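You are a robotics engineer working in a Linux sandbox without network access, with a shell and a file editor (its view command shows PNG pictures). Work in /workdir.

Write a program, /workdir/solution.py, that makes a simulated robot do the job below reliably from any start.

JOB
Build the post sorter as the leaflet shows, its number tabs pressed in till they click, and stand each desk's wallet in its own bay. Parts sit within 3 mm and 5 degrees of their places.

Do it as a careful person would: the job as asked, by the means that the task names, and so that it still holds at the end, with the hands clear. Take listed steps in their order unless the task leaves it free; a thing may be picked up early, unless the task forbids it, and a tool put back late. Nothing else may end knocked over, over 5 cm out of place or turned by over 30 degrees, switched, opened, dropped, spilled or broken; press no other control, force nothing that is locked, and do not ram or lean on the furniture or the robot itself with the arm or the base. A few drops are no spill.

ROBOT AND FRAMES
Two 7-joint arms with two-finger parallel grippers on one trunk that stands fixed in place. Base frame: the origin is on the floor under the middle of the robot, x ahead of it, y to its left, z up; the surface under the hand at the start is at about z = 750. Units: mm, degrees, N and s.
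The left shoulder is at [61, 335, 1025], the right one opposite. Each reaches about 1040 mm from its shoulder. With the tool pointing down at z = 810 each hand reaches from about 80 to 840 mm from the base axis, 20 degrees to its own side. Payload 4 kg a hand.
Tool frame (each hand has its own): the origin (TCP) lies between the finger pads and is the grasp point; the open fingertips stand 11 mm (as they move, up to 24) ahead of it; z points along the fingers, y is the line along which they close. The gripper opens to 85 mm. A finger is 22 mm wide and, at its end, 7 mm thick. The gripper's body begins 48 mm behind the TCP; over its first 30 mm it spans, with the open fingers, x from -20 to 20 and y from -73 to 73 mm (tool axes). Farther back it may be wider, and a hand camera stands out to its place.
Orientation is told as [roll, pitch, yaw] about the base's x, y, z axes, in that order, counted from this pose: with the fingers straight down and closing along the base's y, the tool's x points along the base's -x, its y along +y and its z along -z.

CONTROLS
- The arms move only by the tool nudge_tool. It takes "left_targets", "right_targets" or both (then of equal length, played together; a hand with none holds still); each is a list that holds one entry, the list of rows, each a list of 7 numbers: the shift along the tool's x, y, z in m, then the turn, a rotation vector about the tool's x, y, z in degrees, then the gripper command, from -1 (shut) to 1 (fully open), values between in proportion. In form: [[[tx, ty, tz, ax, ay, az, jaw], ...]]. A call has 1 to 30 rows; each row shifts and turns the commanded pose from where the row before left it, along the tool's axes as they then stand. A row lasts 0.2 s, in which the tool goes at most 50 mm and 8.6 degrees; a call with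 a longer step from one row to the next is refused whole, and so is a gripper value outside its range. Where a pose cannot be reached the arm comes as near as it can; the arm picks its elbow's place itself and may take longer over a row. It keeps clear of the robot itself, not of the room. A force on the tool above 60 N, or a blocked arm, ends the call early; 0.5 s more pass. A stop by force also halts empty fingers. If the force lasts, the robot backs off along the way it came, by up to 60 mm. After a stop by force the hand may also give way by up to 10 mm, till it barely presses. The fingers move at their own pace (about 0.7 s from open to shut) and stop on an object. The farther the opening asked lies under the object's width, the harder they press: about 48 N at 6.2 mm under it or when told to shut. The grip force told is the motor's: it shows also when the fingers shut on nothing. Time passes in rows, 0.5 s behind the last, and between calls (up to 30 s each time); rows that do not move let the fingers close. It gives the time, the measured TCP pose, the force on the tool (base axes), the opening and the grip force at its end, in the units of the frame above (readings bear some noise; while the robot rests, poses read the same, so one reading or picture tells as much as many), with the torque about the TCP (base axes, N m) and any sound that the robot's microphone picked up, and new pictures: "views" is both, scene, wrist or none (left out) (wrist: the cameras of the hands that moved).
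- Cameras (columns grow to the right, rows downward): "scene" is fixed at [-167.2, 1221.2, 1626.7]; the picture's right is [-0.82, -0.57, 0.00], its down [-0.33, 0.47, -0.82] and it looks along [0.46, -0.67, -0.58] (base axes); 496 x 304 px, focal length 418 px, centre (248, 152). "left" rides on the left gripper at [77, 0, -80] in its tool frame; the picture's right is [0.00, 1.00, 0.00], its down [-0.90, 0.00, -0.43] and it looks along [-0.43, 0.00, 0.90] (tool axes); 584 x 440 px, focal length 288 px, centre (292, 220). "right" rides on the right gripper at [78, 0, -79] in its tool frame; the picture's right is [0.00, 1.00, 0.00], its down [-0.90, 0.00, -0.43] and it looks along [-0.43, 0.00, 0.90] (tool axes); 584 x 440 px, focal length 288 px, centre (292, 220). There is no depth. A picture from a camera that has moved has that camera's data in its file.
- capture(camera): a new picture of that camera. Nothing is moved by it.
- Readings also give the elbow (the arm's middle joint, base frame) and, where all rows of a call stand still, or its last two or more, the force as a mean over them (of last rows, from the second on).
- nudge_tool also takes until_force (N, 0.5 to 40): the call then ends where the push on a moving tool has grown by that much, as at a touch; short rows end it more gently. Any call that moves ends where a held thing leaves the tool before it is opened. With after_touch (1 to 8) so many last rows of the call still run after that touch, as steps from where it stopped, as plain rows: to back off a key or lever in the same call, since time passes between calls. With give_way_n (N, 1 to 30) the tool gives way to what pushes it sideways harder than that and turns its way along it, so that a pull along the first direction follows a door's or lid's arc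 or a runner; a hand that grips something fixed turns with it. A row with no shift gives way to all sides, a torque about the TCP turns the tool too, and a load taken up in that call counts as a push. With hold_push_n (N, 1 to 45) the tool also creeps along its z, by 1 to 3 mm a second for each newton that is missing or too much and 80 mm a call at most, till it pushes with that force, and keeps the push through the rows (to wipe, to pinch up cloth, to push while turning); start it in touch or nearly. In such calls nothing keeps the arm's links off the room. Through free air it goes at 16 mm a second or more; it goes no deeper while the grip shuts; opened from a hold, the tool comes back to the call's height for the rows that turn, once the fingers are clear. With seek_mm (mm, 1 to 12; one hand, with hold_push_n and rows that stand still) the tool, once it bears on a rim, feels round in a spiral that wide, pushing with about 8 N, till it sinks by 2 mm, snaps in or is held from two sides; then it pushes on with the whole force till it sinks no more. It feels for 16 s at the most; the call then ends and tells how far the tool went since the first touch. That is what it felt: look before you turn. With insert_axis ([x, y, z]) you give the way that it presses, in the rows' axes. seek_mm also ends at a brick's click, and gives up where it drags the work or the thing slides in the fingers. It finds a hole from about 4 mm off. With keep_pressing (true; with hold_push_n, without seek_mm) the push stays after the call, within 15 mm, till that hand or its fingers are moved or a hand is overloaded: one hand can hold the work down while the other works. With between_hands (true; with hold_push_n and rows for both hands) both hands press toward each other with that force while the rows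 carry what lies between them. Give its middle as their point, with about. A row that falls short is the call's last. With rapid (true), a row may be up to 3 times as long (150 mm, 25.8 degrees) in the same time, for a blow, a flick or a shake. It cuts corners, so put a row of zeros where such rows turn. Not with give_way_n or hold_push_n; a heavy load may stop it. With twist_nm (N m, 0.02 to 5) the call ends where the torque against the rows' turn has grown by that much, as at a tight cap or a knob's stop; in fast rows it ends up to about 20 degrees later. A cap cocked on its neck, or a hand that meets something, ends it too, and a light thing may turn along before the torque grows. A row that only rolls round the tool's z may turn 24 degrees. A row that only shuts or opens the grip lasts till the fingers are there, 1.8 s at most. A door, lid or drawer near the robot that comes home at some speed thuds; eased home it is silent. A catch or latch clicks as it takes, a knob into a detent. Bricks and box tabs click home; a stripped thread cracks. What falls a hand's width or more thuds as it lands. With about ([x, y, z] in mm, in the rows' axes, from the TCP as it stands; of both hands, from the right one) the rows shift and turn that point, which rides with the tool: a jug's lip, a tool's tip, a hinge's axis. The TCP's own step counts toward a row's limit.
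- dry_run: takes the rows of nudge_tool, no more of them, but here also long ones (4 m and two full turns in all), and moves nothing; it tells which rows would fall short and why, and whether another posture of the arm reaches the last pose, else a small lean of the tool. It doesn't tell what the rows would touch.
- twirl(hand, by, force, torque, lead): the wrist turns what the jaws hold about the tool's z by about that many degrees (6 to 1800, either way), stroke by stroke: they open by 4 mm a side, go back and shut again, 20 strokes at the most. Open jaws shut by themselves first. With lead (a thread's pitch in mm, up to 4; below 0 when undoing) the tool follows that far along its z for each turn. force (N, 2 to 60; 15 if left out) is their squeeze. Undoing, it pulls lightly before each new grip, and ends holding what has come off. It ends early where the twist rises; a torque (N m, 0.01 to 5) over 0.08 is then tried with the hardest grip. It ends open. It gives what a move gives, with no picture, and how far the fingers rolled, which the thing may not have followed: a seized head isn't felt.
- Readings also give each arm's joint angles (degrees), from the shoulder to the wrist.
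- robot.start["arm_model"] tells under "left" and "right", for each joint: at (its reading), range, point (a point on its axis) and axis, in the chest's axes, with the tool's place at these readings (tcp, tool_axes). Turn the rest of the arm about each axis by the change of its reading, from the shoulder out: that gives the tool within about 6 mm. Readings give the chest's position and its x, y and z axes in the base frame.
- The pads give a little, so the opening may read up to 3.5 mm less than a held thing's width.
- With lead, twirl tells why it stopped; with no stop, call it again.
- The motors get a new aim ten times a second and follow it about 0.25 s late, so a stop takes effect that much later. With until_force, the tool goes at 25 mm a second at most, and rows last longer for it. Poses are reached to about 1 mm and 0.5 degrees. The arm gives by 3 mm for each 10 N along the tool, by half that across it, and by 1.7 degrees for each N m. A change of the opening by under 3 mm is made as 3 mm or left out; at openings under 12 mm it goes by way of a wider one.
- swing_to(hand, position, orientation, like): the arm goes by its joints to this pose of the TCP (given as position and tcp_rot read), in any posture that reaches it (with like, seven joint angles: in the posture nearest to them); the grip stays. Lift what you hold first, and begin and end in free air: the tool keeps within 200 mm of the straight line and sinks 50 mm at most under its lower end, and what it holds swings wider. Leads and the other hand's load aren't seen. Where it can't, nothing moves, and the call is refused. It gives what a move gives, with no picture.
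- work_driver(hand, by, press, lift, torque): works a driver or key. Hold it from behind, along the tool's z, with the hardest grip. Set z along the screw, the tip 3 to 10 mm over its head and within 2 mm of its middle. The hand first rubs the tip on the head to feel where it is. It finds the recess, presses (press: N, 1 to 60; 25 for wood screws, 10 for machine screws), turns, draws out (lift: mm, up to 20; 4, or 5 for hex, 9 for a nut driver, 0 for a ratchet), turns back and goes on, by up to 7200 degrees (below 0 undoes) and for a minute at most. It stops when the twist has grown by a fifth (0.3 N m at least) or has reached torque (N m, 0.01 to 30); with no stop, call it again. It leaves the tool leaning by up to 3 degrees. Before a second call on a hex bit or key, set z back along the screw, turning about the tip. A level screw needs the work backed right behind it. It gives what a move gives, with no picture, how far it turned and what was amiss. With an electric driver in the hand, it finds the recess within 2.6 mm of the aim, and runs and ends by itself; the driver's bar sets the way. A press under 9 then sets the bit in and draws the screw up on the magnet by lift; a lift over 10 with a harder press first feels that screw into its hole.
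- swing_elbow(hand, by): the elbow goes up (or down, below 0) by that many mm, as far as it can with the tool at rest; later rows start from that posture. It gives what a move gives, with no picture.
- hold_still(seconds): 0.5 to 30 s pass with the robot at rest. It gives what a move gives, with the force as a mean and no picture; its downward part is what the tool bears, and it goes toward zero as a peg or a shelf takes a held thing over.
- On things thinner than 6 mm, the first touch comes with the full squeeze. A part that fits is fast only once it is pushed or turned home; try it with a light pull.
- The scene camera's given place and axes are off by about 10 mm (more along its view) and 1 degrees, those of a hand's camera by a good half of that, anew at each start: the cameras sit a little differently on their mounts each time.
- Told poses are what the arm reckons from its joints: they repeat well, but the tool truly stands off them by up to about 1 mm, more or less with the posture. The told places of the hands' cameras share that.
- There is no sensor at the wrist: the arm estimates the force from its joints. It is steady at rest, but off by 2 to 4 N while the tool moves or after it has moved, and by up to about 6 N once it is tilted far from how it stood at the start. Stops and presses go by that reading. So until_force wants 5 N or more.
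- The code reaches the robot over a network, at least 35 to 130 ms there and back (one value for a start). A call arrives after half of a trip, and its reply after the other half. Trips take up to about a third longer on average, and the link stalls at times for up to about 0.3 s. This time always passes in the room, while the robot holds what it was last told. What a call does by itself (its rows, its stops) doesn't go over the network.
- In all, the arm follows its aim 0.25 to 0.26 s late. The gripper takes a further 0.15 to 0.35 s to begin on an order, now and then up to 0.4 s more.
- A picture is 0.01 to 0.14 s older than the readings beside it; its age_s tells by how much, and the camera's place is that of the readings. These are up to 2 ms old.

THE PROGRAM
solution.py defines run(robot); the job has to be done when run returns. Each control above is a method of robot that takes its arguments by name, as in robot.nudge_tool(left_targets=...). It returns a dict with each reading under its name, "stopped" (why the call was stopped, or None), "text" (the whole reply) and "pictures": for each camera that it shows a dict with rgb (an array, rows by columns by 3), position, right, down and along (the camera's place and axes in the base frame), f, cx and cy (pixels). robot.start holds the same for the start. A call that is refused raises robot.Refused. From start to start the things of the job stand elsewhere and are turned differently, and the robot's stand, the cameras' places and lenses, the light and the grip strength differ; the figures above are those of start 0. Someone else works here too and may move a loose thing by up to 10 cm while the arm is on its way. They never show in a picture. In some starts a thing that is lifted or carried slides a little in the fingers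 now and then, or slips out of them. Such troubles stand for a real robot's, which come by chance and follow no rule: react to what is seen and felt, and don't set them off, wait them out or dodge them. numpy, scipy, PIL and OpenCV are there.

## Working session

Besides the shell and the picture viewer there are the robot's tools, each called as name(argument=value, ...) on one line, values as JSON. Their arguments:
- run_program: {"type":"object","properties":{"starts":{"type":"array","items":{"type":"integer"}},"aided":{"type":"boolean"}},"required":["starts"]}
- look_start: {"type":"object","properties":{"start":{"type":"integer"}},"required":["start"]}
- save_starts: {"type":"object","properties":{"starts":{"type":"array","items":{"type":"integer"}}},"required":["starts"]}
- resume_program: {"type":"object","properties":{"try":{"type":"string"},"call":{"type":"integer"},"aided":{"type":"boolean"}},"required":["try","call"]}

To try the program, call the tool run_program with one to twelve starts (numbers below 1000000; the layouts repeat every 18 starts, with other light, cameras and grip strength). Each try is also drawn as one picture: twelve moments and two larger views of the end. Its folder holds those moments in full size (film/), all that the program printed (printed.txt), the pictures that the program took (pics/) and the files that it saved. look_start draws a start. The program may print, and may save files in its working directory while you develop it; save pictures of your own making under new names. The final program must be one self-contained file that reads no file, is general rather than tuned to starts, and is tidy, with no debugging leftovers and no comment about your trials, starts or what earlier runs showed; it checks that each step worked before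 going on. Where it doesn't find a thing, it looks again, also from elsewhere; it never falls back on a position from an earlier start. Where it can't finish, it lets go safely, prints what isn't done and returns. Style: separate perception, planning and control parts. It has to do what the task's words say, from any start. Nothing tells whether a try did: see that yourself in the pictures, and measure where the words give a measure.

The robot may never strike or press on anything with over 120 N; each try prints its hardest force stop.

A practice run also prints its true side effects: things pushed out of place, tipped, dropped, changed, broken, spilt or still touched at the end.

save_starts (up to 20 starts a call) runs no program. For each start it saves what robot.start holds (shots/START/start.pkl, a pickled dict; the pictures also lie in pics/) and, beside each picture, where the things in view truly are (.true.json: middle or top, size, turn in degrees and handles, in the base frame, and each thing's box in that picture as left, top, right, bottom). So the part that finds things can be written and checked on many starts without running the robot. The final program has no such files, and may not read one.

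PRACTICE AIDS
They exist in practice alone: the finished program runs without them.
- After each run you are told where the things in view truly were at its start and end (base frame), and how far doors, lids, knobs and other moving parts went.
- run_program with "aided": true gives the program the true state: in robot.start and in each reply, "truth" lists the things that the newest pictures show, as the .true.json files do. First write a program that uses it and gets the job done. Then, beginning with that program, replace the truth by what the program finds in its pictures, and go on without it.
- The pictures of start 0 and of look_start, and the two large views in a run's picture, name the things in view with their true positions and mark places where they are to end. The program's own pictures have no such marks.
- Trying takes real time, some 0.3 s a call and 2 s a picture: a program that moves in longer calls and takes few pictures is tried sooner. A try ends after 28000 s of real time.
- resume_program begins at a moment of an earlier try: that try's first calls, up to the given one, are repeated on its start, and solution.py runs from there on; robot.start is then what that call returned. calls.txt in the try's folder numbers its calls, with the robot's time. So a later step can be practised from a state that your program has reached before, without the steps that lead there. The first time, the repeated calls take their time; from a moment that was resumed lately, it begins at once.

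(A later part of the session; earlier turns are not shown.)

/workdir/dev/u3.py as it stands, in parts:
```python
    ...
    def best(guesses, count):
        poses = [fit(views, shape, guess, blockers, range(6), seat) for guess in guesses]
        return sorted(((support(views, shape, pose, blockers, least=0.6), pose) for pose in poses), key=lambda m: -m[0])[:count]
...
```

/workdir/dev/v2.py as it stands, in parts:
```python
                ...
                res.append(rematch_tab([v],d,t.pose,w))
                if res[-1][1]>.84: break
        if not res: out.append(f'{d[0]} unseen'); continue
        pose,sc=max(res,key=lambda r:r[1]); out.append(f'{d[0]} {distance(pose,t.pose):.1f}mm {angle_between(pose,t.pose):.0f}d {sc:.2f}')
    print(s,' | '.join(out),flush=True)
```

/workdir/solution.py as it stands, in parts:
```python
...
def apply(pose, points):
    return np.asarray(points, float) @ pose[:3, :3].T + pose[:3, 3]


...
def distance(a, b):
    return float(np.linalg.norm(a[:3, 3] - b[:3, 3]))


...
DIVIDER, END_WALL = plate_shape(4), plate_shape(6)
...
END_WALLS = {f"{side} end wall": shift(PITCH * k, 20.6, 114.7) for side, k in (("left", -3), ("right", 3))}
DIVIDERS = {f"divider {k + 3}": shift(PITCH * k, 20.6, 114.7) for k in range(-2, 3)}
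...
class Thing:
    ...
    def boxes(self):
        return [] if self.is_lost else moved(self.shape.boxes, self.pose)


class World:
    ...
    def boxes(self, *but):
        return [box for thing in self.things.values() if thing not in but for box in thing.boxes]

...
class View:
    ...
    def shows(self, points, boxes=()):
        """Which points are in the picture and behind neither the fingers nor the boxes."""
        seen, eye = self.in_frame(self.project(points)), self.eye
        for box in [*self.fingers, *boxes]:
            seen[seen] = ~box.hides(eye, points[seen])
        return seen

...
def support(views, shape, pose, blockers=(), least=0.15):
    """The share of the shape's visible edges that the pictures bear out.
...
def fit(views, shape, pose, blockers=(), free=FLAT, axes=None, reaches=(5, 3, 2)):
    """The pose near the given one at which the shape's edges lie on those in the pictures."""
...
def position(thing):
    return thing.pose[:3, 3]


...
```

run_program(starts=[106,107,108,109,110,111,112,113,114,115,116,117])

```text
start 106: the program ran to its end; ended at 1302 s after 765 calls; force stops 0; side effects: none; picture: runs/043_start106/film.png
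truly, at the start (base frame, mm): sorter base middle [578.0, 289.0, 766.0], turned -175.0 degrees; bay divider middle [616.0, 683.0, 809.0], turned -87.0 degrees; end wall middle [618.0, 650.0, 809.0], turned -87.0 degrees; bay divider middle [619.0, 617.0, 809.0], turned -87.0 degrees; bay divider middle [621.0, 584.0, 809.0], turned -87.0 degrees; end wall middle [623.0, 551.0, 809.0], turned -87.0 degrees; bay divider middle [624.0, 518.0, 809.0], turned -87.0 degrees; bay divider middle [626.0, 485.0, 809.0], turned -87.0 degrees; comb rail middle [486.0, 635.0, 763.0], turned -85.0 degrees; red post wallet middle [693.0, -59.0, 811.0], turned -94.0 degrees; orange post wallet middle [688.0, -135.0, 811.0], turned -94.0 degrees; yellow post wallet middle [701.0, 54.0, 811.0], turned -94.0 degrees; green post wallet middle [690.0, -97.0, 811.0], turned -94.0 degrees; blue post wallet middle [698.0, 16.0, 811.0], turned -94.0 degrees; purple post wallet middle [696.0, -21.0, 811.0], turned -94.0 degrees; red number tab middle [348.0, 187.0, 757.0], turned 132.0 degrees
truly, at the end (base frame, mm): sorter base middle [578.0, 289.0, 766.0], turned -175.0 degrees; bay divider middle [622.0, 272.0, 811.0], turned -175.0 degrees; bay divider middle [580.0, 269.0, 811.0], turned -175.0 degrees; bay divider middle [496.0, 261.0, 811.0], turned -175.0 degrees; end wall middle [454.0, 257.0, 811.0], turned -175.0 degrees; bay divider middle [664.0, 276.0, 811.0], turned -175.0 degrees; bay divider middle [538.0, 265.0, 811.0], turned -175.0 degrees; comb rail middle [588.0, 186.0, 862.0], turned 5.0 degrees; red post wallet middle [684.0, 294.0, 827.0], turned -175.0 degrees; orange post wallet middle [642.0, 290.0, 827.0], turned -175.0 degrees; yellow post wallet middle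 [600.0, 283.0, 827.0], turned -174.0 degrees; green post wallet middle [558.0, 283.0, 827.0], turned -175.0 degrees; blue post wallet middle [516.0, 277.0, 827.0], turned -175.0 degrees; purple post wallet middle [474.0, 273.0, 827.0], turned -175.0 degrees; red number tab middle [673.0, 406.0, 777.0], turned -175.0 degrees; orange number tab middle [631.0, 402.0, 777.0], turned 5.0 degrees
blue tab: the blue tab is not where it was
yellow wallet: the yellow wallet is not seen in its place
purple wallet: the purple wallet is not seen in its place
purple wallet: the purple wallet slipped out of the fingers
The sorter is built and filled.

start 107: the program ran to its end; ended at 1033 s after 622 calls; force stops 0; side effects: none; picture: runs/043_start107/film.png
truly, at the start (base frame, mm): sorter base middle [580.0, 255.0, 766.0], turned 11.0 degrees; bay divider middle [574.0, 669.0, 809.0], turned -72.0 degrees; end wall middle [584.0, 638.0, 809.0], turned -72.0 degrees; bay divider middle [595.0, 606.0, 809.0], turned -72.0 degrees; bay divider middle [605.0, 575.0, 809.0], turned -72.0 degrees; end wall middle [615.0, 544.0, 809.0], turned -72.0 degrees; bay divider middle [625.0, 512.0, 809.0], turned -72.0 degrees; bay divider middle [636.0, 481.0, 809.0], turned -72.0 degrees; comb rail middle [405.0, 541.0, 763.0], turned 84.0 degrees; red post wallet middle [672.0, -58.0, 811.0], turned -99.0 degrees; orange post wallet middle [661.0, -133.0, 811.0], turned -99.0 degrees; yellow post wallet middle [690.0, 55.0, 811.0], turned -99.0 degrees; green post wallet middle [667.0, -95.0, 811.0], turned -99.0 degrees; blue post wallet middle [684.0, 17.0, 811.0], turned -99.0 degrees; purple post wallet middle [678.0, -20.0, 811.0], turned -99.0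 degrees; red number tab middle [366.0, -100.0, 757.0], turned -117.0 degrees
truly, at the end (base frame, mm): sorter base middle [580.0, 255.0, 766.0], turned 11.0 degrees; bay divider middle [494.0, 259.0, 811.0], turned 11.0 degrees; end wall middle [453.0, 250.0, 811.0], turned 11.0 degrees; bay divider middle [535.0, 267.0, 811.0], turned 11.0 degrees; bay divider middle [576.0, 275.0, 811.0], turned 11.0 degrees; end wall middle [700.0, 300.0, 811.0], turned 11.0 degrees; bay divider middle [617.0, 284.0, 811.0], turned 11.0 degrees; bay divider middle [659.0, 292.0, 811.0], turned 11.0 degrees; comb rail middle [560.0, 356.0, 862.0], turned 12.0 degrees; red post wallet middle [476.0, 239.0, 827.0], turned -169.0 degrees; orange post wallet middle [518.0, 248.0, 827.0], turned -169.0 degrees; yellow post wallet middle [558.0, 257.0, 827.0], turned -169.0 degrees; green post wallet middle [600.0, 265.0, 827.0], turned -168.0 degrees; blue post wallet middle [640.0, 274.0, 827.0], turned -169.0 degrees; purple post wallet middle [681.0, 282.0, 827.0], turned -169.0 degrees; red number tab middle [498.0, 128.0, 777.0], turned 11.0 degrees
green tab: the green tab is not where it was
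The sorter is built and filled.

start 108: the program ran to its end; ended at 1345 s after 746 calls; force stops 0; side effects: none; picture: runs/043_start108/film.png
truly, at the start (base frame, mm): sorter base middle [463.0, 272.0, 766.0], turned -96.0 degrees; bay divider middle [543.0, 659.0, 809.0], turned -109.0 degrees; end wall middle [532.0, 628.0, 809.0], turned -109.0 degrees; bay divider middle [521.0, 597.0, 809.0], turned -109.0 degrees; bay divider middle [510.0, 566.0, 809.0], turned -109.0 degrees; end wall middle [500.0, 534.0, 809.0], turned -109.0 degrees; bay divider middle [489.0, 503.0, 809.0], turned -109.0 degrees; bay divider middle [478.0, 472.0, 809.0], turned -109.0 degrees; comb rail middle [305.0, 543.0, 763.0], turned -91.0 degrees; red post wallet middle [518.0, -39.0, 811.0], turned -93.0 degrees; orange post wallet middle [514.0, -115.0, 811.0], turned -93.0 degrees; yellow post wallet middle [525.0, 75.0, 811.0], turned -93.0 degrees; green post wallet middle [516.0, -77.0, 811.0], turned -93.0 degrees; blue post wallet middle [522.0, 37.0, 811.0], turned -93.0 degrees; purple post wallet middle [520.0, -1.0, 811.0], turned -93.0 degrees; red number tab middle [435.0, -204.0, 757.0], turned -156.0 degrees
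truly, at the end (base frame, mm): sorter base middle [463.0, 272.0, 766.0], turned -96.0 degrees; bay divider middle [492.0, 353.0, 811.0], turned -96.0 degrees; end wall middle [496.0, 395.0, 811.0], turned -96.0 degrees; bay divider middle [488.0, 311.0, 811.0], turned -96.0 degrees; bay divider middle [483.0, 270.0, 811.0], turned -96.0 degrees; end wall middle [470.0, 144.0, 811.0], turned -96.0 degrees; bay divider middle [474.0, 186.0, 811.0], turned -96.0 degrees; bay divider middle [479.0, 228.0, 811.0], turned -96.0 degrees; comb rail middle [565.0, 261.0, 862.0], turned 84.0 degrees; red post wallet middle [481.0, 375.0, 827.0], turned -96.0 degrees; orange post wallet middle [476.0, 333.0, 827.0], turned -96.0 degrees; yellow post wallet middle [472.0, 292.0, 827.0], turned -96.0 degrees; green post wallet middle [467.0, 251.0, 827.0], turned -96.0 degrees; blue post wallet middle [462.0, 209.0, 827.0], turned -96.0 degrees; purple post wallet middle [458.0, 167.0, 827.0], turned -96.0 degrees; red number tab middle [366.0, 387.0, 777.0], turned -96.0 degrees
rail: the rail slipped out of the fingers
purple tab: the purple tab slipped out of the fingers
The sorter is built and filled.

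start 109: the program ran to its end; ended at 1170 s after 659 calls; force stops 0; side effects: none; picture: runs/043_start109/film.png
truly, at the start (base frame, mm): sorter base middle [590.0, 360.0, 766.0], turned -86.0 degrees; bay divider middle [590.0, 787.0, 809.0], turned -111.0 degrees; end wall middle [578.0, 756.0, 809.0], turned -111.0 degrees; bay divider middle [566.0, 726.0, 809.0], turned -111.0 degrees; bay divider middle [554.0, 695.0, 809.0], turned -111.0 degrees; end wall middle [542.0, 664.0, 809.0], turned -111.0 degrees; bay divider middle [530.0, 634.0, 809.0], turned -111.0 degrees; bay divider middle [518.0, 603.0, 809.0], turned -111.0 degrees; comb rail middle [351.0, 635.0, 763.0], turned -97.0 degrees; red post wallet middle [611.0, 56.0, 811.0], turned -88.0 degrees; orange post wallet middle [613.0, -20.0, 811.0], turned -88.0 degrees; yellow post wallet middle [608.0, 170.0, 811.0], turned -88.0 degrees; green post wallet middle [612.0, 18.0, 811.0], turned -88.0 degrees; blue post wallet middle [609.0, 132.0, 811.0], turned -88.0 degrees; purple post wallet middle [610.0, 94.0, 811.0], turned -88.0 degrees; red number tab middle [381.0, 16.0, 757.0], turned -95.0 degrees
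truly, at the end (base frame, mm): sorter base middle [590.0, 360.0, 766.0], turned -86.0 degrees; bay divider middle [605.0, 445.0, 811.0], turned -86.0 degrees; end wall middle [601.0, 487.0, 811.0], turned -86.0 degrees; bay divider middle [608.0, 403.0, 811.0], turned -86.0 degrees; bay divider middle [611.0, 362.0, 811.0], turned -86.0 degrees; end wall middle [621.0, 236.0, 811.0], turned -86.0 degrees; bay divider middle [614.0, 320.0, 811.0], turned -86.0 degrees; bay divider middle [617.0, 278.0, 811.0], turned -86.0 degrees; comb rail middle [694.0, 368.0, 862.0], turned -86.0 degrees; red post wallet middle [589.0, 465.0, 827.0], turned -86.0 degrees; orange post wallet middle [592.0, 423.0, 827.0], turned -85.0 degrees; yellow post wallet middle [596.0, 382.0, 827.0], turned -86.0 degrees; green post wallet middle [599.0, 340.0, 827.0], turned -86.0 degrees; blue post wallet middle [602.0, 298.0, 827.0], turned -86.0 degrees; purple post wallet middle [605.0, 256.0, 827.0], turned -86.0 degrees; red number tab middle [475.0, 457.0, 777.0], turned -86.0 degrees
purple tab: the fingers did not shut on the purple tab
blue wallet: the blue wallet is not seen in its place
The sorter is built and filled.

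start 110: the program ran to its end; ended at 1221 s after 691 calls; force stops 0; side effects: none; picture: runs/043_start110/film.png
truly, at the start (base frame, mm): sorter base middle [415.0, 464.0, 766.0], turned -87.0 degrees; bay divider middle [383.0, 908.0, 809.0], turned -85.0 degrees; end wall middle [385.0, 875.0, 809.0], turned -85.0 degrees; bay divider middle [388.0, 842.0, 809.0], turned -85.0 degrees; bay divider middle [391.0, 809.0, 809.0], turned -85.0 degrees; end wall middle [393.0, 776.0, 809.0], turned -85.0 degrees; bay divider middle [396.0, 743.0, 809.0], turned -85.0 degrees; bay divider middle [399.0, 710.0, 809.0], turned -85.0 degrees; comb rail middle [224.0, 741.0, 763.0], turned 94.0 degrees; red post wallet middle [519.0, 150.0, 811.0], turned -79.0 degrees; orange post wallet middle [534.0, 76.0, 811.0], turned -79.0 degrees; yellow post wallet middle [497.0, 262.0, 811.0], turned -79.0 degrees; green post wallet middle [526.0, 113.0, 811.0], turned -79.0 degrees; blue post wallet middle [504.0, 225.0, 811.0], turned -79.0 degrees; purple post wallet middle [512.0, 188.0, 811.0], turned -79.0 degrees; red number tab middle [493.0, -2.0, 757.0], turned -146.0 degrees
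truly, at the end (base frame, mm): sorter base middle [415.0, 463.0, 766.0], turned -87.0 degrees; bay divider middle [432.0, 548.0, 811.0], turned -87.0 degrees; end wall middle [442.0, 339.0, 811.0], turned -87.0 degrees; bay divider middle [436.0, 465.0, 811.0], turned -87.0 degrees; bay divider middle [440.0, 381.0, 811.0], turned -87.0 degrees; end wall middle [430.0, 590.0, 811.0], turned -87.0 degrees; bay divider middle [438.0, 422.0, 811.0], turned -87.0 degrees; bay divider middle [434.0, 507.0, 811.0], turned -87.0 degrees; comb rail middle [519.0, 468.0, 862.0], turned 93.0 degrees; red post wallet middle [416.0, 569.0, 827.0], turned -87.0 degrees; orange post wallet middle [420.0, 527.0, 827.0], turned -87.0 degrees; yellow post wallet middle [422.0, 485.0, 827.0], turned -87.0 degrees; green post wallet middle [424.0, 443.0, 827.0], turned -87.0 degrees; blue post wallet middle [426.0, 402.0, 827.0], turned -87.0 degrees; purple post wallet middle [428.0, 360.0, 827.0], turned -87.0 degrees; red number tab middle [303.0, 563.0, 777.0], turned 93.0 degrees
divider 1: the divider 1 is not where it was
divider 3: the divider 3 slipped out of the fingers
rail: the rail slipped out of the fingers
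orange tab: the orange tab is not where it was
The sorter is built and filled.

start 111: the program ran to its end; ended at 1183 s after 690 calls; force stops 0; side effects: none; picture: runs/043_start111/film.png
truly, at the start (base frame, mm): sorter base middle [531.0, 320.0, 766.0], turned -84.0 degrees; bay divider middle [529.0, 761.0, 809.0], turned -67.0 degrees; end wall middle [542.0, 730.0, 809.0], turned -67.0 degrees; bay divider middle [555.0, 700.0, 809.0], turned -67.0 degrees; bay divider middle [568.0, 670.0, 809.0], turned -67.0 degrees; end wall middle [581.0, 639.0, 809.0], turned -67.0 degrees; bay divider middle [594.0, 609.0, 809.0], turned -67.0 degrees; bay divider middle [607.0, 579.0, 809.0], turned -67.0 degrees; comb rail middle [393.0, 644.0, 763.0], turned 91.0 degrees; red post wallet middle [622.0, 22.0, 811.0], turned -91.0 degrees; orange post wallet middle [620.0, -54.0, 811.0], turned -91.0 degrees; yellow post wallet middle [624.0, 136.0, 811.0], turned -91.0 degrees; green post wallet middle [621.0, -16.0, 811.0], turned -91.0 degrees; blue post wallet middle [623.0, 98.0, 811.0], turned -91.0 degrees; purple post wallet middle [622.0, 60.0, 811.0], turned -91.0 degrees; red number tab middle [328.0, 167.0, 757.0], turned 128.0 degrees
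truly, at the end (base frame, mm): sorter base middle [531.0, 320.0, 766.0], turned -84.0 degrees; bay divider middle [548.0, 364.0, 811.0], turned -84.0 degrees; end wall middle [539.0, 447.0, 811.0], turned -84.0 degrees; bay divider middle [552.0, 322.0, 811.0], turned -84.0 degrees; end wall middle [565.0, 197.0, 811.0], turned -84.0 degrees; bay divider middle [556.0, 280.0, 811.0], turned -84.0 degrees; bay divider middle [561.0, 238.0, 811.0], turned -84.0 degrees; comb rail middle [634.0, 331.0, 862.0], turned 96.0 degrees; red post wallet middle [527.0, 424.0, 827.0], turned -84.0 degrees; orange post wallet middle [532.0, 383.0, 827.0], turned -84.0 degrees; yellow post wallet middle [536.0, 341.0, 827.0], turned -84.0 degrees; green post wallet middle [540.0, 300.0, 827.0], turned -84.0 degrees; blue post wallet middle [544.0, 258.0, 827.0], turned -84.0 degrees; purple post wallet middle [549.0, 216.0, 827.0], turned -84.0 degrees; red number tab middle [413.0, 413.0, 777.0], turned 96.0 degrees; orange number tab middle [417.0, 371.0, 777.0], turned 96.0 degrees
left end wall: the left end wall slipped out of the fingers
red wallet: the red wallet slipped out of the fingers
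The sorter is built and filled.

start 112: the program ran to its end; ended at 1176 s after 665 calls; force stops 0; side effects: none; picture: runs/043_start112/film.png
truly, at the start (base frame, mm): sorter base middle [629.0, 325.0, 766.0], turned 2.0 degrees; bay divider middle [603.0, 694.0, 809.0], turned -92.0 degrees; end wall middle [602.0, 661.0, 809.0], turned -92.0 degrees; bay divider middle [601.0, 629.0, 809.0], turned -92.0 degrees; bay divider middle [600.0, 596.0, 809.0], turned -92.0 degrees; end wall middle [599.0, 563.0, 809.0], turned -92.0 degrees; bay divider middle [598.0, 530.0, 809.0], turned -92.0 degrees; bay divider middle [597.0, 497.0, 809.0], turned -92.0 degrees; comb rail middle [406.0, 594.0, 763.0], turned -90.0 degrees; red post wallet middle [707.0, -44.0, 811.0], turned -92.0 degrees; orange post wallet middle [705.0, -120.0, 811.0], turned -92.0 degrees; yellow post wallet middle [712.0, 70.0, 811.0], turned -92.0 degrees; green post wallet middle [706.0, -82.0, 811.0], turned -92.0 degrees; blue post wallet middle [710.0, 32.0, 811.0], turned -92.0 degrees; purple post wallet middle [709.0, -6.0, 811.0], turned -92.0 degrees; red number tab middle [510.0, -101.0, 757.0], turned -166.0 degrees
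truly, at the end (base frame, mm): sorter base middle [629.0, 325.0, 766.0], turned 2.0 degrees; bay divider middle [545.0, 343.0, 811.0], turned 2.0 degrees; end wall middle [503.0, 342.0, 811.0], turned 2.0 degrees; bay divider middle [587.0, 345.0, 811.0], turned 2.0 degrees; bay divider middle [629.0, 346.0, 811.0], turned 2.0 degrees; end wall middle [755.0, 351.0, 811.0], turned 2.0 degrees; bay divider middle [671.0, 348.0, 811.0], turned 2.0 degrees; bay divider middle [713.0, 349.0, 811.0], turned 2.0 degrees; comb rail middle [626.0, 429.0, 862.0], turned -178.0 degrees; red post wallet middle [526.0, 330.0, 827.0], turned 2.0 degrees; orange post wallet middle [567.0, 331.0, 827.0], turned 2.0 degrees; yellow post wallet middle [609.0, 331.0, 827.0], turned -178.0 degrees; green post wallet middle [651.0, 335.0, 827.0], turned -178.0 degrees; blue post wallet middle [692.0, 334.0, 827.0], turned -178.0 degrees; purple post wallet middle [734.0, 336.0, 827.0], turned 2.0 degrees; red number tab middle [528.0, 214.0, 777.0], turned 2.0 degrees
green tab: the green tab is not where it was
The sorter is built and filled.

start 113: the program ran to its end; ended at 1306 s after 774 calls; force stops 0; side effects: none; picture: runs/043_start113/film.png
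truly, at the start (base frame, mm): sorter base middle [481.0, 229.0, 766.0], turned -95.0 degrees; bay divider middle [561.0, 635.0, 809.0], turned -84.0 degrees; end wall middle [564.0, 602.0, 809.0], turned -84.0 degrees; bay divider middle [568.0, 569.0, 809.0], turned -84.0 degrees; bay divider middle [571.0, 536.0, 809.0], turned -84.0 degrees; end wall middle [575.0, 503.0, 809.0], turned -84.0 degrees; bay divider middle [578.0, 470.0, 809.0], turned -84.0 degrees; bay divider middle [581.0, 438.0, 809.0], turned -84.0 degrees; comb rail middle [392.0, 570.0, 763.0], turned -82.0 degrees; red post wallet middle [565.0, -133.0, 811.0], turned -111.0 degrees; orange post wallet middle [538.0, -204.0, 811.0], turned -111.0 degrees; yellow post wallet middle [605.0, -26.0, 811.0], turned -111.0 degrees; green post wallet middle [551.0, -168.0, 811.0], turned -111.0 degrees; blue post wallet middle [592.0, -62.0, 811.0], turned -111.0 degrees; purple post wallet middle [578.0, -97.0, 811.0], turned -111.0 degrees; red number tab middle [274.0, -48.0, 757.0], turned -61.0 degrees
truly, at the end (base frame, mm): sorter base middle [481.0, 229.0, 766.0], turned -95.0 degrees; bay divider middle [505.0, 269.0, 811.0], turned -95.0 degrees; end wall middle [512.0, 353.0, 811.0], turned -95.0 degrees; bay divider middle [509.0, 311.0, 811.0], turned -95.0 degrees; bay divider middle [502.0, 227.0, 811.0], turned -95.0 degrees; end wall middle [491.0, 102.0, 811.0], turned -95.0 degrees; bay divider middle [498.0, 185.0, 811.0], turned -95.0 degrees; bay divider middle [495.0, 143.0, 811.0], turned -95.0 degrees; comb rail middle [584.0, 221.0, 862.0], turned -95.0 degrees; red post wallet middle [496.0, 333.0, 827.0], turned -94.0 degrees; orange post wallet middle [494.0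, 290.0, 827.0], turned -94.0 degrees; yellow post wallet middle [490.0, 249.0, 827.0], turned -95.0 degrees; green post wallet middle [487.0, 207.0, 827.0], turned -95.0 degrees; blue post wallet middle [482.0, 166.0, 827.0], turned -94.0 degrees; purple post wallet middle [479.0, 124.0, 827.0], turned -95.0 degrees; red number tab middle [382.0, 342.0, 777.0], turned -95.0 degrees
yellow tab: the yellow tab is not where it was
yellow tab: the yellow tab slipped out of the fingers
green tab: the green tab slipped out of the fingers
The sorter is built and filled.

start 114: the program ran to its end; ended at 1224 s after 681 calls; force stops 0; side effects: none; picture: runs/043_start114/film.png
truly, at the start (base frame, mm): sorter base middle [457.0, 282.0, 766.0], turned -79.0 degrees; bay divider middle [462.0, 734.0, 809.0], turned -91.0 degrees; end wall middle [461.0, 701.0, 809.0], turned -91.0 degrees; bay divider middle [461.0, 668.0, 809.0], turned -91.0 degrees; bay divider middle [460.0, 635.0, 809.0], turned -91.0 degrees; end wall middle [459.0, 602.0, 809.0], turned -91.0 degrees; bay divider middle [458.0, 569.0, 809.0], turned -91.0 degrees; bay divider middle [457.0, 536.0, 809.0], turned -91.0 degrees; comb rail middle [283.0, 623.0, 763.0], turned -99.0 degrees; red post wallet middle [507.0, -29.0, 811.0], turned -88.0 degrees; orange post wallet middle [510.0, -105.0, 811.0], turned -88.0 degrees; yellow post wallet middle [502.0, 85.0, 811.0], turned -88.0 degrees; green post wallet middle [508.0, -67.0, 811.0], turned -88.0 degrees; blue post wallet middle [504.0, 47.0, 811.0], turned -88.0 degrees; purple post wallet middle [505.0, 9.0, 811.0], turned -88.0 degrees; red number tab middle [281.0, 145.0, 757.0], turned -132.0 degrees
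truly, at the end (base frame, mm): sorter base middle [457.0, 282.0, 766.0], turned -79.0 degrees; end wall middle [501.0, 163.0, 811.0], turned -79.0 degrees; bay divider middle [477.0, 287.0, 811.0], turned -79.0 degrees; bay divider middle [493.0, 204.0, 811.0], turned -79.0 degrees; end wall middle [453.0, 410.0, 811.0], turned -79.0 degrees; bay divider middle [469.0, 328.0, 811.0], turned -79.0 degrees; bay divider middle [485.0, 245.0, 811.0], turned -79.0 degrees; comb rail middle [558.0, 302.0, 862.0], turned -79.0 degrees; red post wallet middle [444.0, 386.0, 827.0], turned -78.0 degrees; orange post wallet middle [451.0, 344.0, 827.0], turned -79.0 degrees; yellow post wallet middle [460.0, 305.0, 827.0], turned -79.0 degrees; green post wallet middle [468.0, 263.0, 827.0], turned -79.0 degrees; blue post wallet middle [476.0, 221.0, 827.0], turned -79.0 degrees; purple post wallet middle [485.0, 181.0, 827.0], turned -79.0 degrees; red number tab middle [330.0, 365.0, 777.0], turned -79.0 degrees; orange number tab middle [338.0, 323.0, 777.0], turned -79.0 degrees
yellow tab: the yellow tab is not where it was
The sorter is built and filled.

start 115: the program ran to its end; ended at 1114 s after 636 calls; force stops 0; side effects: none; picture: runs/043_start115/film.png
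truly, at the start (base frame, mm): sorter base middle [465.0, 349.0, 766.0], turned 9.0 degrees; bay divider middle [506.0, 755.0, 809.0], turned -68.0 degrees; end wall middle [518.0, 724.0, 809.0], turned -68.0 degrees; bay divider middle [530.0, 694.0, 809.0], turned -68.0 degrees; bay divider middle [543.0, 663.0, 809.0], turned -68.0 degrees; end wall middle [555.0, 632.0, 809.0], turned -68.0 degrees; bay divider middle [567.0, 602.0, 809.0], turned -68.0 degrees; bay divider middle [580.0, 571.0, 809.0], turned -68.0 degrees; comb rail middle [359.0, 660.0, 763.0], turned -94.0 degrees; red post wallet middle [675.0, 32.0, 811.0], turned -90.0 degrees; orange post wallet middle [675.0, -44.0, 811.0], turned -90.0 degrees; yellow post wallet middle [674.0, 146.0, 811.0], turned -90.0 degrees; green post wallet middle [675.0, -6.0, 811.0], turned -90.0 degrees; blue post wallet middle [674.0, 108.0, 811.0], turned -90.0 degrees; purple post wallet middle [674.0, 70.0, 811.0], turned -90.0 degrees; red number tab middle [404.0, -110.0, 757.0], turned -148.0 degrees
truly, at the end (base frame, mm): sorter base middle [465.0, 349.0, 766.0], turned 9.0 degrees; bay divider middle [378.0, 357.0, 811.0], turned 9.0 degrees; end wall middle [337.0, 350.0, 811.0], turned 9.0 degrees; bay divider middle [420.0, 363.0, 811.0], turned 9.0 degrees; bay divider middle [544.0, 383.0, 811.0], turned 9.0 degrees; end wall middle [586.0, 389.0, 811.0], turned 9.0 degrees; bay divider middle [461.0, 370.0, 811.0], turned 9.0 degrees; bay divider middle [503.0, 376.0, 811.0], turned 9.0 degrees; comb rail middle [448.0, 452.0, 862.0], turned -171.0 degrees; red post wallet middle [360.0, 340.0, 827.0], turned -171.0 degrees; orange post wallet middle [401.0, 346.0, 827.0], turned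 -171.0 degrees; yellow post wallet middle [444.0, 353.0, 827.0], turned -171.0 degrees; green post wallet middle [484.0, 360.0, 827.0], turned 9.0 degrees; blue post wallet middle [525.0, 366.0, 827.0], turned -171.0 degrees; purple post wallet middle [567.0, 373.0, 827.0], turned -171.0 degrees; red number tab middle [377.0, 226.0, 777.0], turned -171.0 degrees
divider 3: the divider 3 slipped out of the fingers
divider 3: the divider 3 slipped out of the fingers
orange tab: the orange tab is not where it was
purple tab: the purple tab slipped out of the fingers
The sorter is built and filled.

start 116: the program ran to its end; ended at 1216 s after 670 calls; force stops 0; side effects: none; picture: runs/043_start116/film.png
truly, at the start (base frame, mm): sorter base middle [471.0, 239.0, 766.0], turned -90.0 degrees; bay divider middle [517.0, 649.0, 809.0], turned -94.0 degrees; end wall middle [514.0, 616.0, 809.0], turned -94.0 degrees; bay divider middle [511.0, 583.0, 809.0], turned -94.0 degrees; bay divider middle [509.0, 550.0, 809.0], turned -94.0 degrees; end wall middle [506.0, 518.0, 809.0], turned -94.0 degrees; bay divider middle [504.0, 485.0, 809.0], turned -94.0 degrees; bay divider middle [501.0, 452.0, 809.0], turned -94.0 degrees; comb rail middle [350.0, 541.0, 763.0], turned -81.0 degrees; red post wallet middle [567.0, -84.0, 811.0], turned -76.0 degrees; orange post wallet middle [585.0, -158.0, 811.0], turned -76.0 degrees; yellow post wallet middle [539.0, 26.0, 811.0], turned -76.0 degrees; green post wallet middle [576.0, -121.0, 811.0], turned -76.0 degrees; blue post wallet middle [548.0, -11.0, 811.0], turned -76.0 degrees; purple post wallet middle [557.0, -48.0, 811.0], turned -76.0 degrees; red number tab middle [307.0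, 154.0, 757.0], turned 161.0 degrees
truly, at the end (base frame, mm): sorter base middle [471.0, 239.0, 766.0], turned -90.0 degrees; bay divider middle [493.0, 323.0, 811.0], turned -90.0 degrees; end wall middle [493.0, 365.0, 811.0], turned -90.0 degrees; bay divider middle [492.0, 281.0, 811.0], turned -90.0 degrees; bay divider middle [492.0, 239.0, 811.0], turned -90.0 degrees; end wall middle [491.0, 113.0, 811.0], turned -90.0 degrees; bay divider middle [492.0, 197.0, 811.0], turned -90.0 degrees; bay divider middle [492.0, 155.0, 811.0], turned -90.0 degrees; comb rail middle [575.0, 238.0, 862.0], turned -90.0 degrees; red post wallet middle [479.0, 344.0, 827.0], turned -90.0 degrees; orange post wallet middle [480.0, 303.0, 827.0], turned -90.0 degrees; yellow post wallet middle [479.0, 260.0, 827.0], turned -91.0 degrees; green post wallet middle [479.0, 219.0, 827.0], turned -90.0 degrees; blue post wallet middle [479.0, 176.0, 827.0], turned -90.0 degrees; purple post wallet middle [480.0, 134.0, 827.0], turned -90.0 degrees; red number tab middle [364.0, 345.0, 777.0], turned 90.0 degrees
yellow tab: the yellow tab slipped out of the fingers
The sorter is built and filled.

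start 117: the program ran to its end; ended at 1326 s after 727 calls; force stops 0; side effects: none; picture: runs/043_start117/film.png
truly, at the start (base frame, mm): sorter base middle [562.0, 339.0, 766.0], turned -171.0 degrees; bay divider middle [501.0, 740.0, 809.0], turned -62.0 degrees; end wall middle [516.0, 711.0, 809.0], turned -62.0 degrees; bay divider middle [532.0, 682.0, 809.0], turned -62.0 degrees; bay divider middle [547.0, 653.0, 809.0], turned -62.0 degrees; end wall middle [563.0, 624.0, 809.0], turned -62.0 degrees; bay divider middle [578.0, 594.0, 809.0], turned -62.0 degrees; bay divider middle [593.0, 565.0, 809.0], turned -62.0 degrees; comb rail middle [331.0, 618.0, 763.0], turned 105.0 degrees; red post wallet middle [642.0, 55.0, 811.0], turned -86.0 degrees; orange post wallet middle [647.0, -21.0, 811.0], turned -86.0 degrees; yellow post wallet middle [633.0, 169.0, 811.0], turned -86.0 degrees; green post wallet middle [644.0, 17.0, 811.0], turned -86.0 degrees; blue post wallet middle [636.0, 131.0, 811.0], turned -86.0 degrees; purple post wallet middle [639.0, 93.0, 811.0], turned -86.0 degrees; red number tab middle [718.0, -95.0, 757.0], turned 132.0 degrees
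truly, at the end (base frame, mm): sorter base middle [562.0, 339.0, 766.0], turned -171.0 degrees; bay divider middle [524.0, 312.0, 811.0], turned -171.0 degrees; bay divider middle [607.0, 325.0, 811.0], turned -171.0 degrees; bay divider middle [648.0, 332.0, 811.0], turned -171.0 degrees; end wall middle [441.0, 299.0, 811.0], turned -171.0 degrees; bay divider middle [565.0, 319.0, 811.0], turned -171.0 degrees; bay divider middle [483.0, 305.0, 811.0], turned -171.0 degrees; comb rail middle [579.0, 237.0, 862.0], turned -171.0 degrees; red post wallet middle [667.0, 349.0, 827.0], turned -171.0 degrees; orange post wallet middle [627.0, 342.0, 827.0], turned -171.0 degrees; yellow post wallet middle [585.0, 335.0, 827.0], turned -171.0 degrees; green post wallet middle [544.0, 330.0, 827.0], turned -171.0 degrees; blue post wallet middle [502.0, 322.0, 827.0], turned -171.0 degrees; purple post wallet middle [460.0, 315.0, 827.0], turned -171.0 degrees; red number tab middle [649.0, 462.0, 777.0], turned -171.0 degrees; orange number tab middle [607.0, 456.0, 777.0], turned 9.0 degrees
red tab: there is no way to take the red tab
red tab: there is no way to take the red tab
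red tab: there is no way to take the red tab
The sorter is built and filled.
```

```bash
cd /workdir
cat >> dev/v2.py <<'E'
    errs=[]
    for n in END_WALLS|DIVIDERS:
        t=w[n]; shape=END_WALL if n in END_WALLS else DIVIDER; best=(0,99)
        for v in last:
            if v.shows(apply(t.pose,shape.points),w.boxes(t)).mean()>.4 and np.linalg.norm(v.eye-position(t))<300:
                p=fit([v],shape,t.pose,w.boxes(t)); best=max(best,(support([v],shape,p,w.boxes(t)),distance(p,t.pose)))
                if best[0]>.85: break
        errs.append(best)
    print('   walls: least support %.2f, largest offset %.1f mm'%(min(e[0] for e in errs),max(e[1] for e in errs)),flush=True)
E
sed -i "s/print(s,' | '.join(out),flush=True)/print(s,'tabs: unseen',sum('unseen' in o for o in out),'max mm',max(float(o.split()[1][:-2]) for o in out if 'mm' in o),'max deg',max(int(o.split()[2][:-1]) for o in out if 'mm' in o),'least score',min(o.split()[3] for o in out if 'mm' in o),end='')/" dev/v2.py
(timeout 560 python3 dev/v2.py 043 "106:578,289,-175 107:580,255,11.4 108:463,272,-96 109:590,360,-85.6 110:415,463,-87 111:531,320,-84 112:629,325,2" > /tmp/a.txt 2>&1 &
(timeout 400 python3 dev/v2.py 043 "113:481,229,-95 114:457,282,-79 115:465,349,9 116:471,239,-90.4 117:562,339,-171"; timeout 150 python3 dev/v2.py 042 "95:481,229,-95 99:562,339,-171") > /tmp/b.txt 2>&1; wait); cat /tmp/a.txt /tmp/b.txt | cut -c1-140 | head -20
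grep -c slipped runs/04[23]_start*/printed.txt | grep -v ':0' | tr '\n' ' '; cat runs/04[23]_start*/printed.txt | grep -c slipped
cmp solution.py runs/043_start117/solution.py && echo "solution.py is the tested file"; grep -nE "open\(|pickle|imwrite|truth|start ?[0-9]|TODO|debug" solution.py | head -5; awk 'length>110' solution.py | wc -l
```

```text
106 tabs: unseen 0 max mm 1.0 max deg 1 least score 0.87   walls: least support 0.73, largest offset 1.3 mm
107 tabs: unseen 0 max mm 1.4 max deg 1 least score 0.87   walls: least support 0.86, largest offset 1.8 mm
108 tabs: unseen 0 max mm 1.2 max deg 1 least score 0.82   walls: least support 0.88, largest offset 1.3 mm
109 tabs: unseen 0 max mm 1.2 max deg 2 least score 0.87   walls: least support 0.85, largest offset 1.4 mm
110 tabs: unseen 0 max mm 2.2 max deg 1 least score 0.84   walls: least support 0.85, largest offset 1.1 mm
111 tabs: unseen 0 max mm 1.4 max deg 2 least score 0.86   walls: least support 0.86, largest offset 1.1 mm
112 tabs: unseen 0 max mm 2.7 max deg 2 least score 0.87   walls: least support 0.87, largest offset 0.8 mm
113 tabs: unseen 0 max mm 0.6 max deg 1 least score 0.80   walls: least support 0.77, largest offset 1.1 mm
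114 tabs: unseen 0 max mm 6.2 max deg 2 least score 0.84   walls: least support 0.85, largest offset 0.8 mm
115 tabs: unseen 0 max mm 1.2 max deg 1 least score 0.85   walls: least support 0.86, largest offset 1.7 mm
116 tabs: unseen 0 max mm 1.2 max deg 1 least score 0.85   walls: least support 0.86, largest offset 1.4 mm
117 tabs: unseen 0 max mm 1.3 max deg 1 least score 0.86   walls: least support 0.84, largest offset 0.7 mm
95 tabs: unseen 0 max mm 1.8 max deg 1 least score 0.86   walls: least support 0.86, largest offset 0.4 mm
99 tabs: unseen 0 max mm 1.2 max deg 1 least score 0.85   walls: least support 0.85, largest offset 1.5 mm
runs/042_start105/printed.txt:3 runs/042_start96/printed.txt:4 runs/043_start106/printed.txt:1 runs/043_start108/printed.txt:2 runs/043_start110/printed.txt:2 runs/043_start111/printed.txt:2 runs/043_start113/printed.txt:2 runs/043_start115/printed.txt:3 runs/043_start116/printed.txt:1 20
solution.py is the tested file
0
```

```bash
cd /workdir && python3 - <<'E'
s=open('dev/v2.py').read()
s=s[:s.index('    errs=[]')]
s=s.replace("for v in last:","for v,f in zip(last,fs[:35:-1]):").replace("                if res[-1][1]>.84: break","                print(f\"{d[0]}{f.split('/')[-1][:3]}:{distance(res[-1][0],t.pose):.1f}/{res[-1][1]:.2f}\",end=' ')\n                if len(res)>6: break")
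s=s.replace("        if not res:","        print()\n        if not res:")
open('dev/v3.py','w').write(s)
E
python3 dev/v3.py 043 "114:457,282,-79" | head; python3 dev/v1.py 043 "114:457,282,-79 112:629,325,2"
```

```text
r714:6.2/0.84 r696:2.0/0.88 r690:1.4/0.85 r680:0.9/0.88 r674:1.1/0.86 r664:0.6/0.87 r657:0.2/0.82 
o714:2.0/0.83 o707:0.9/0.83 o696:1.5/0.79 o690:0.6/0.84 o680:2.9/0.70 o674:0.4/0.76 o664:2.3/0.75 
y731:1.6/0.87 y724:0.9/0.82 y714:1.9/0.75 y707:0.7/0.87 y696:3.6/0.74 y690:0.6/0.83 y680:2.7/0.73 
g731:0.9/0.84 g724:1.0/0.92 g714:1.1/0.92 g707:0.6/0.84 g696:0.7/0.91 g690:0.5/0.75 g680:0.8/0.93 
b731:0.8/0.87 b724:0.7/0.87 b714:0.8/0.94 b707:0.6/0.72 b696:0.8/0.92 b690:0.5/0.84 b680:1.0/0.91 
p731:0.9/0.84 p724:0.7/0.77 p714:0.8/0.88 p707:0.6/0.82 p696:1.2/0.86 p690:0.8/0.93 p680:2.6/0.89 
114 tabs: unseen 0 max mm 2.0 max deg 2 least score 0.84
```

View /workdir/v/a.png

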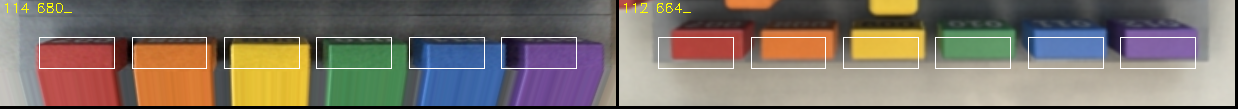

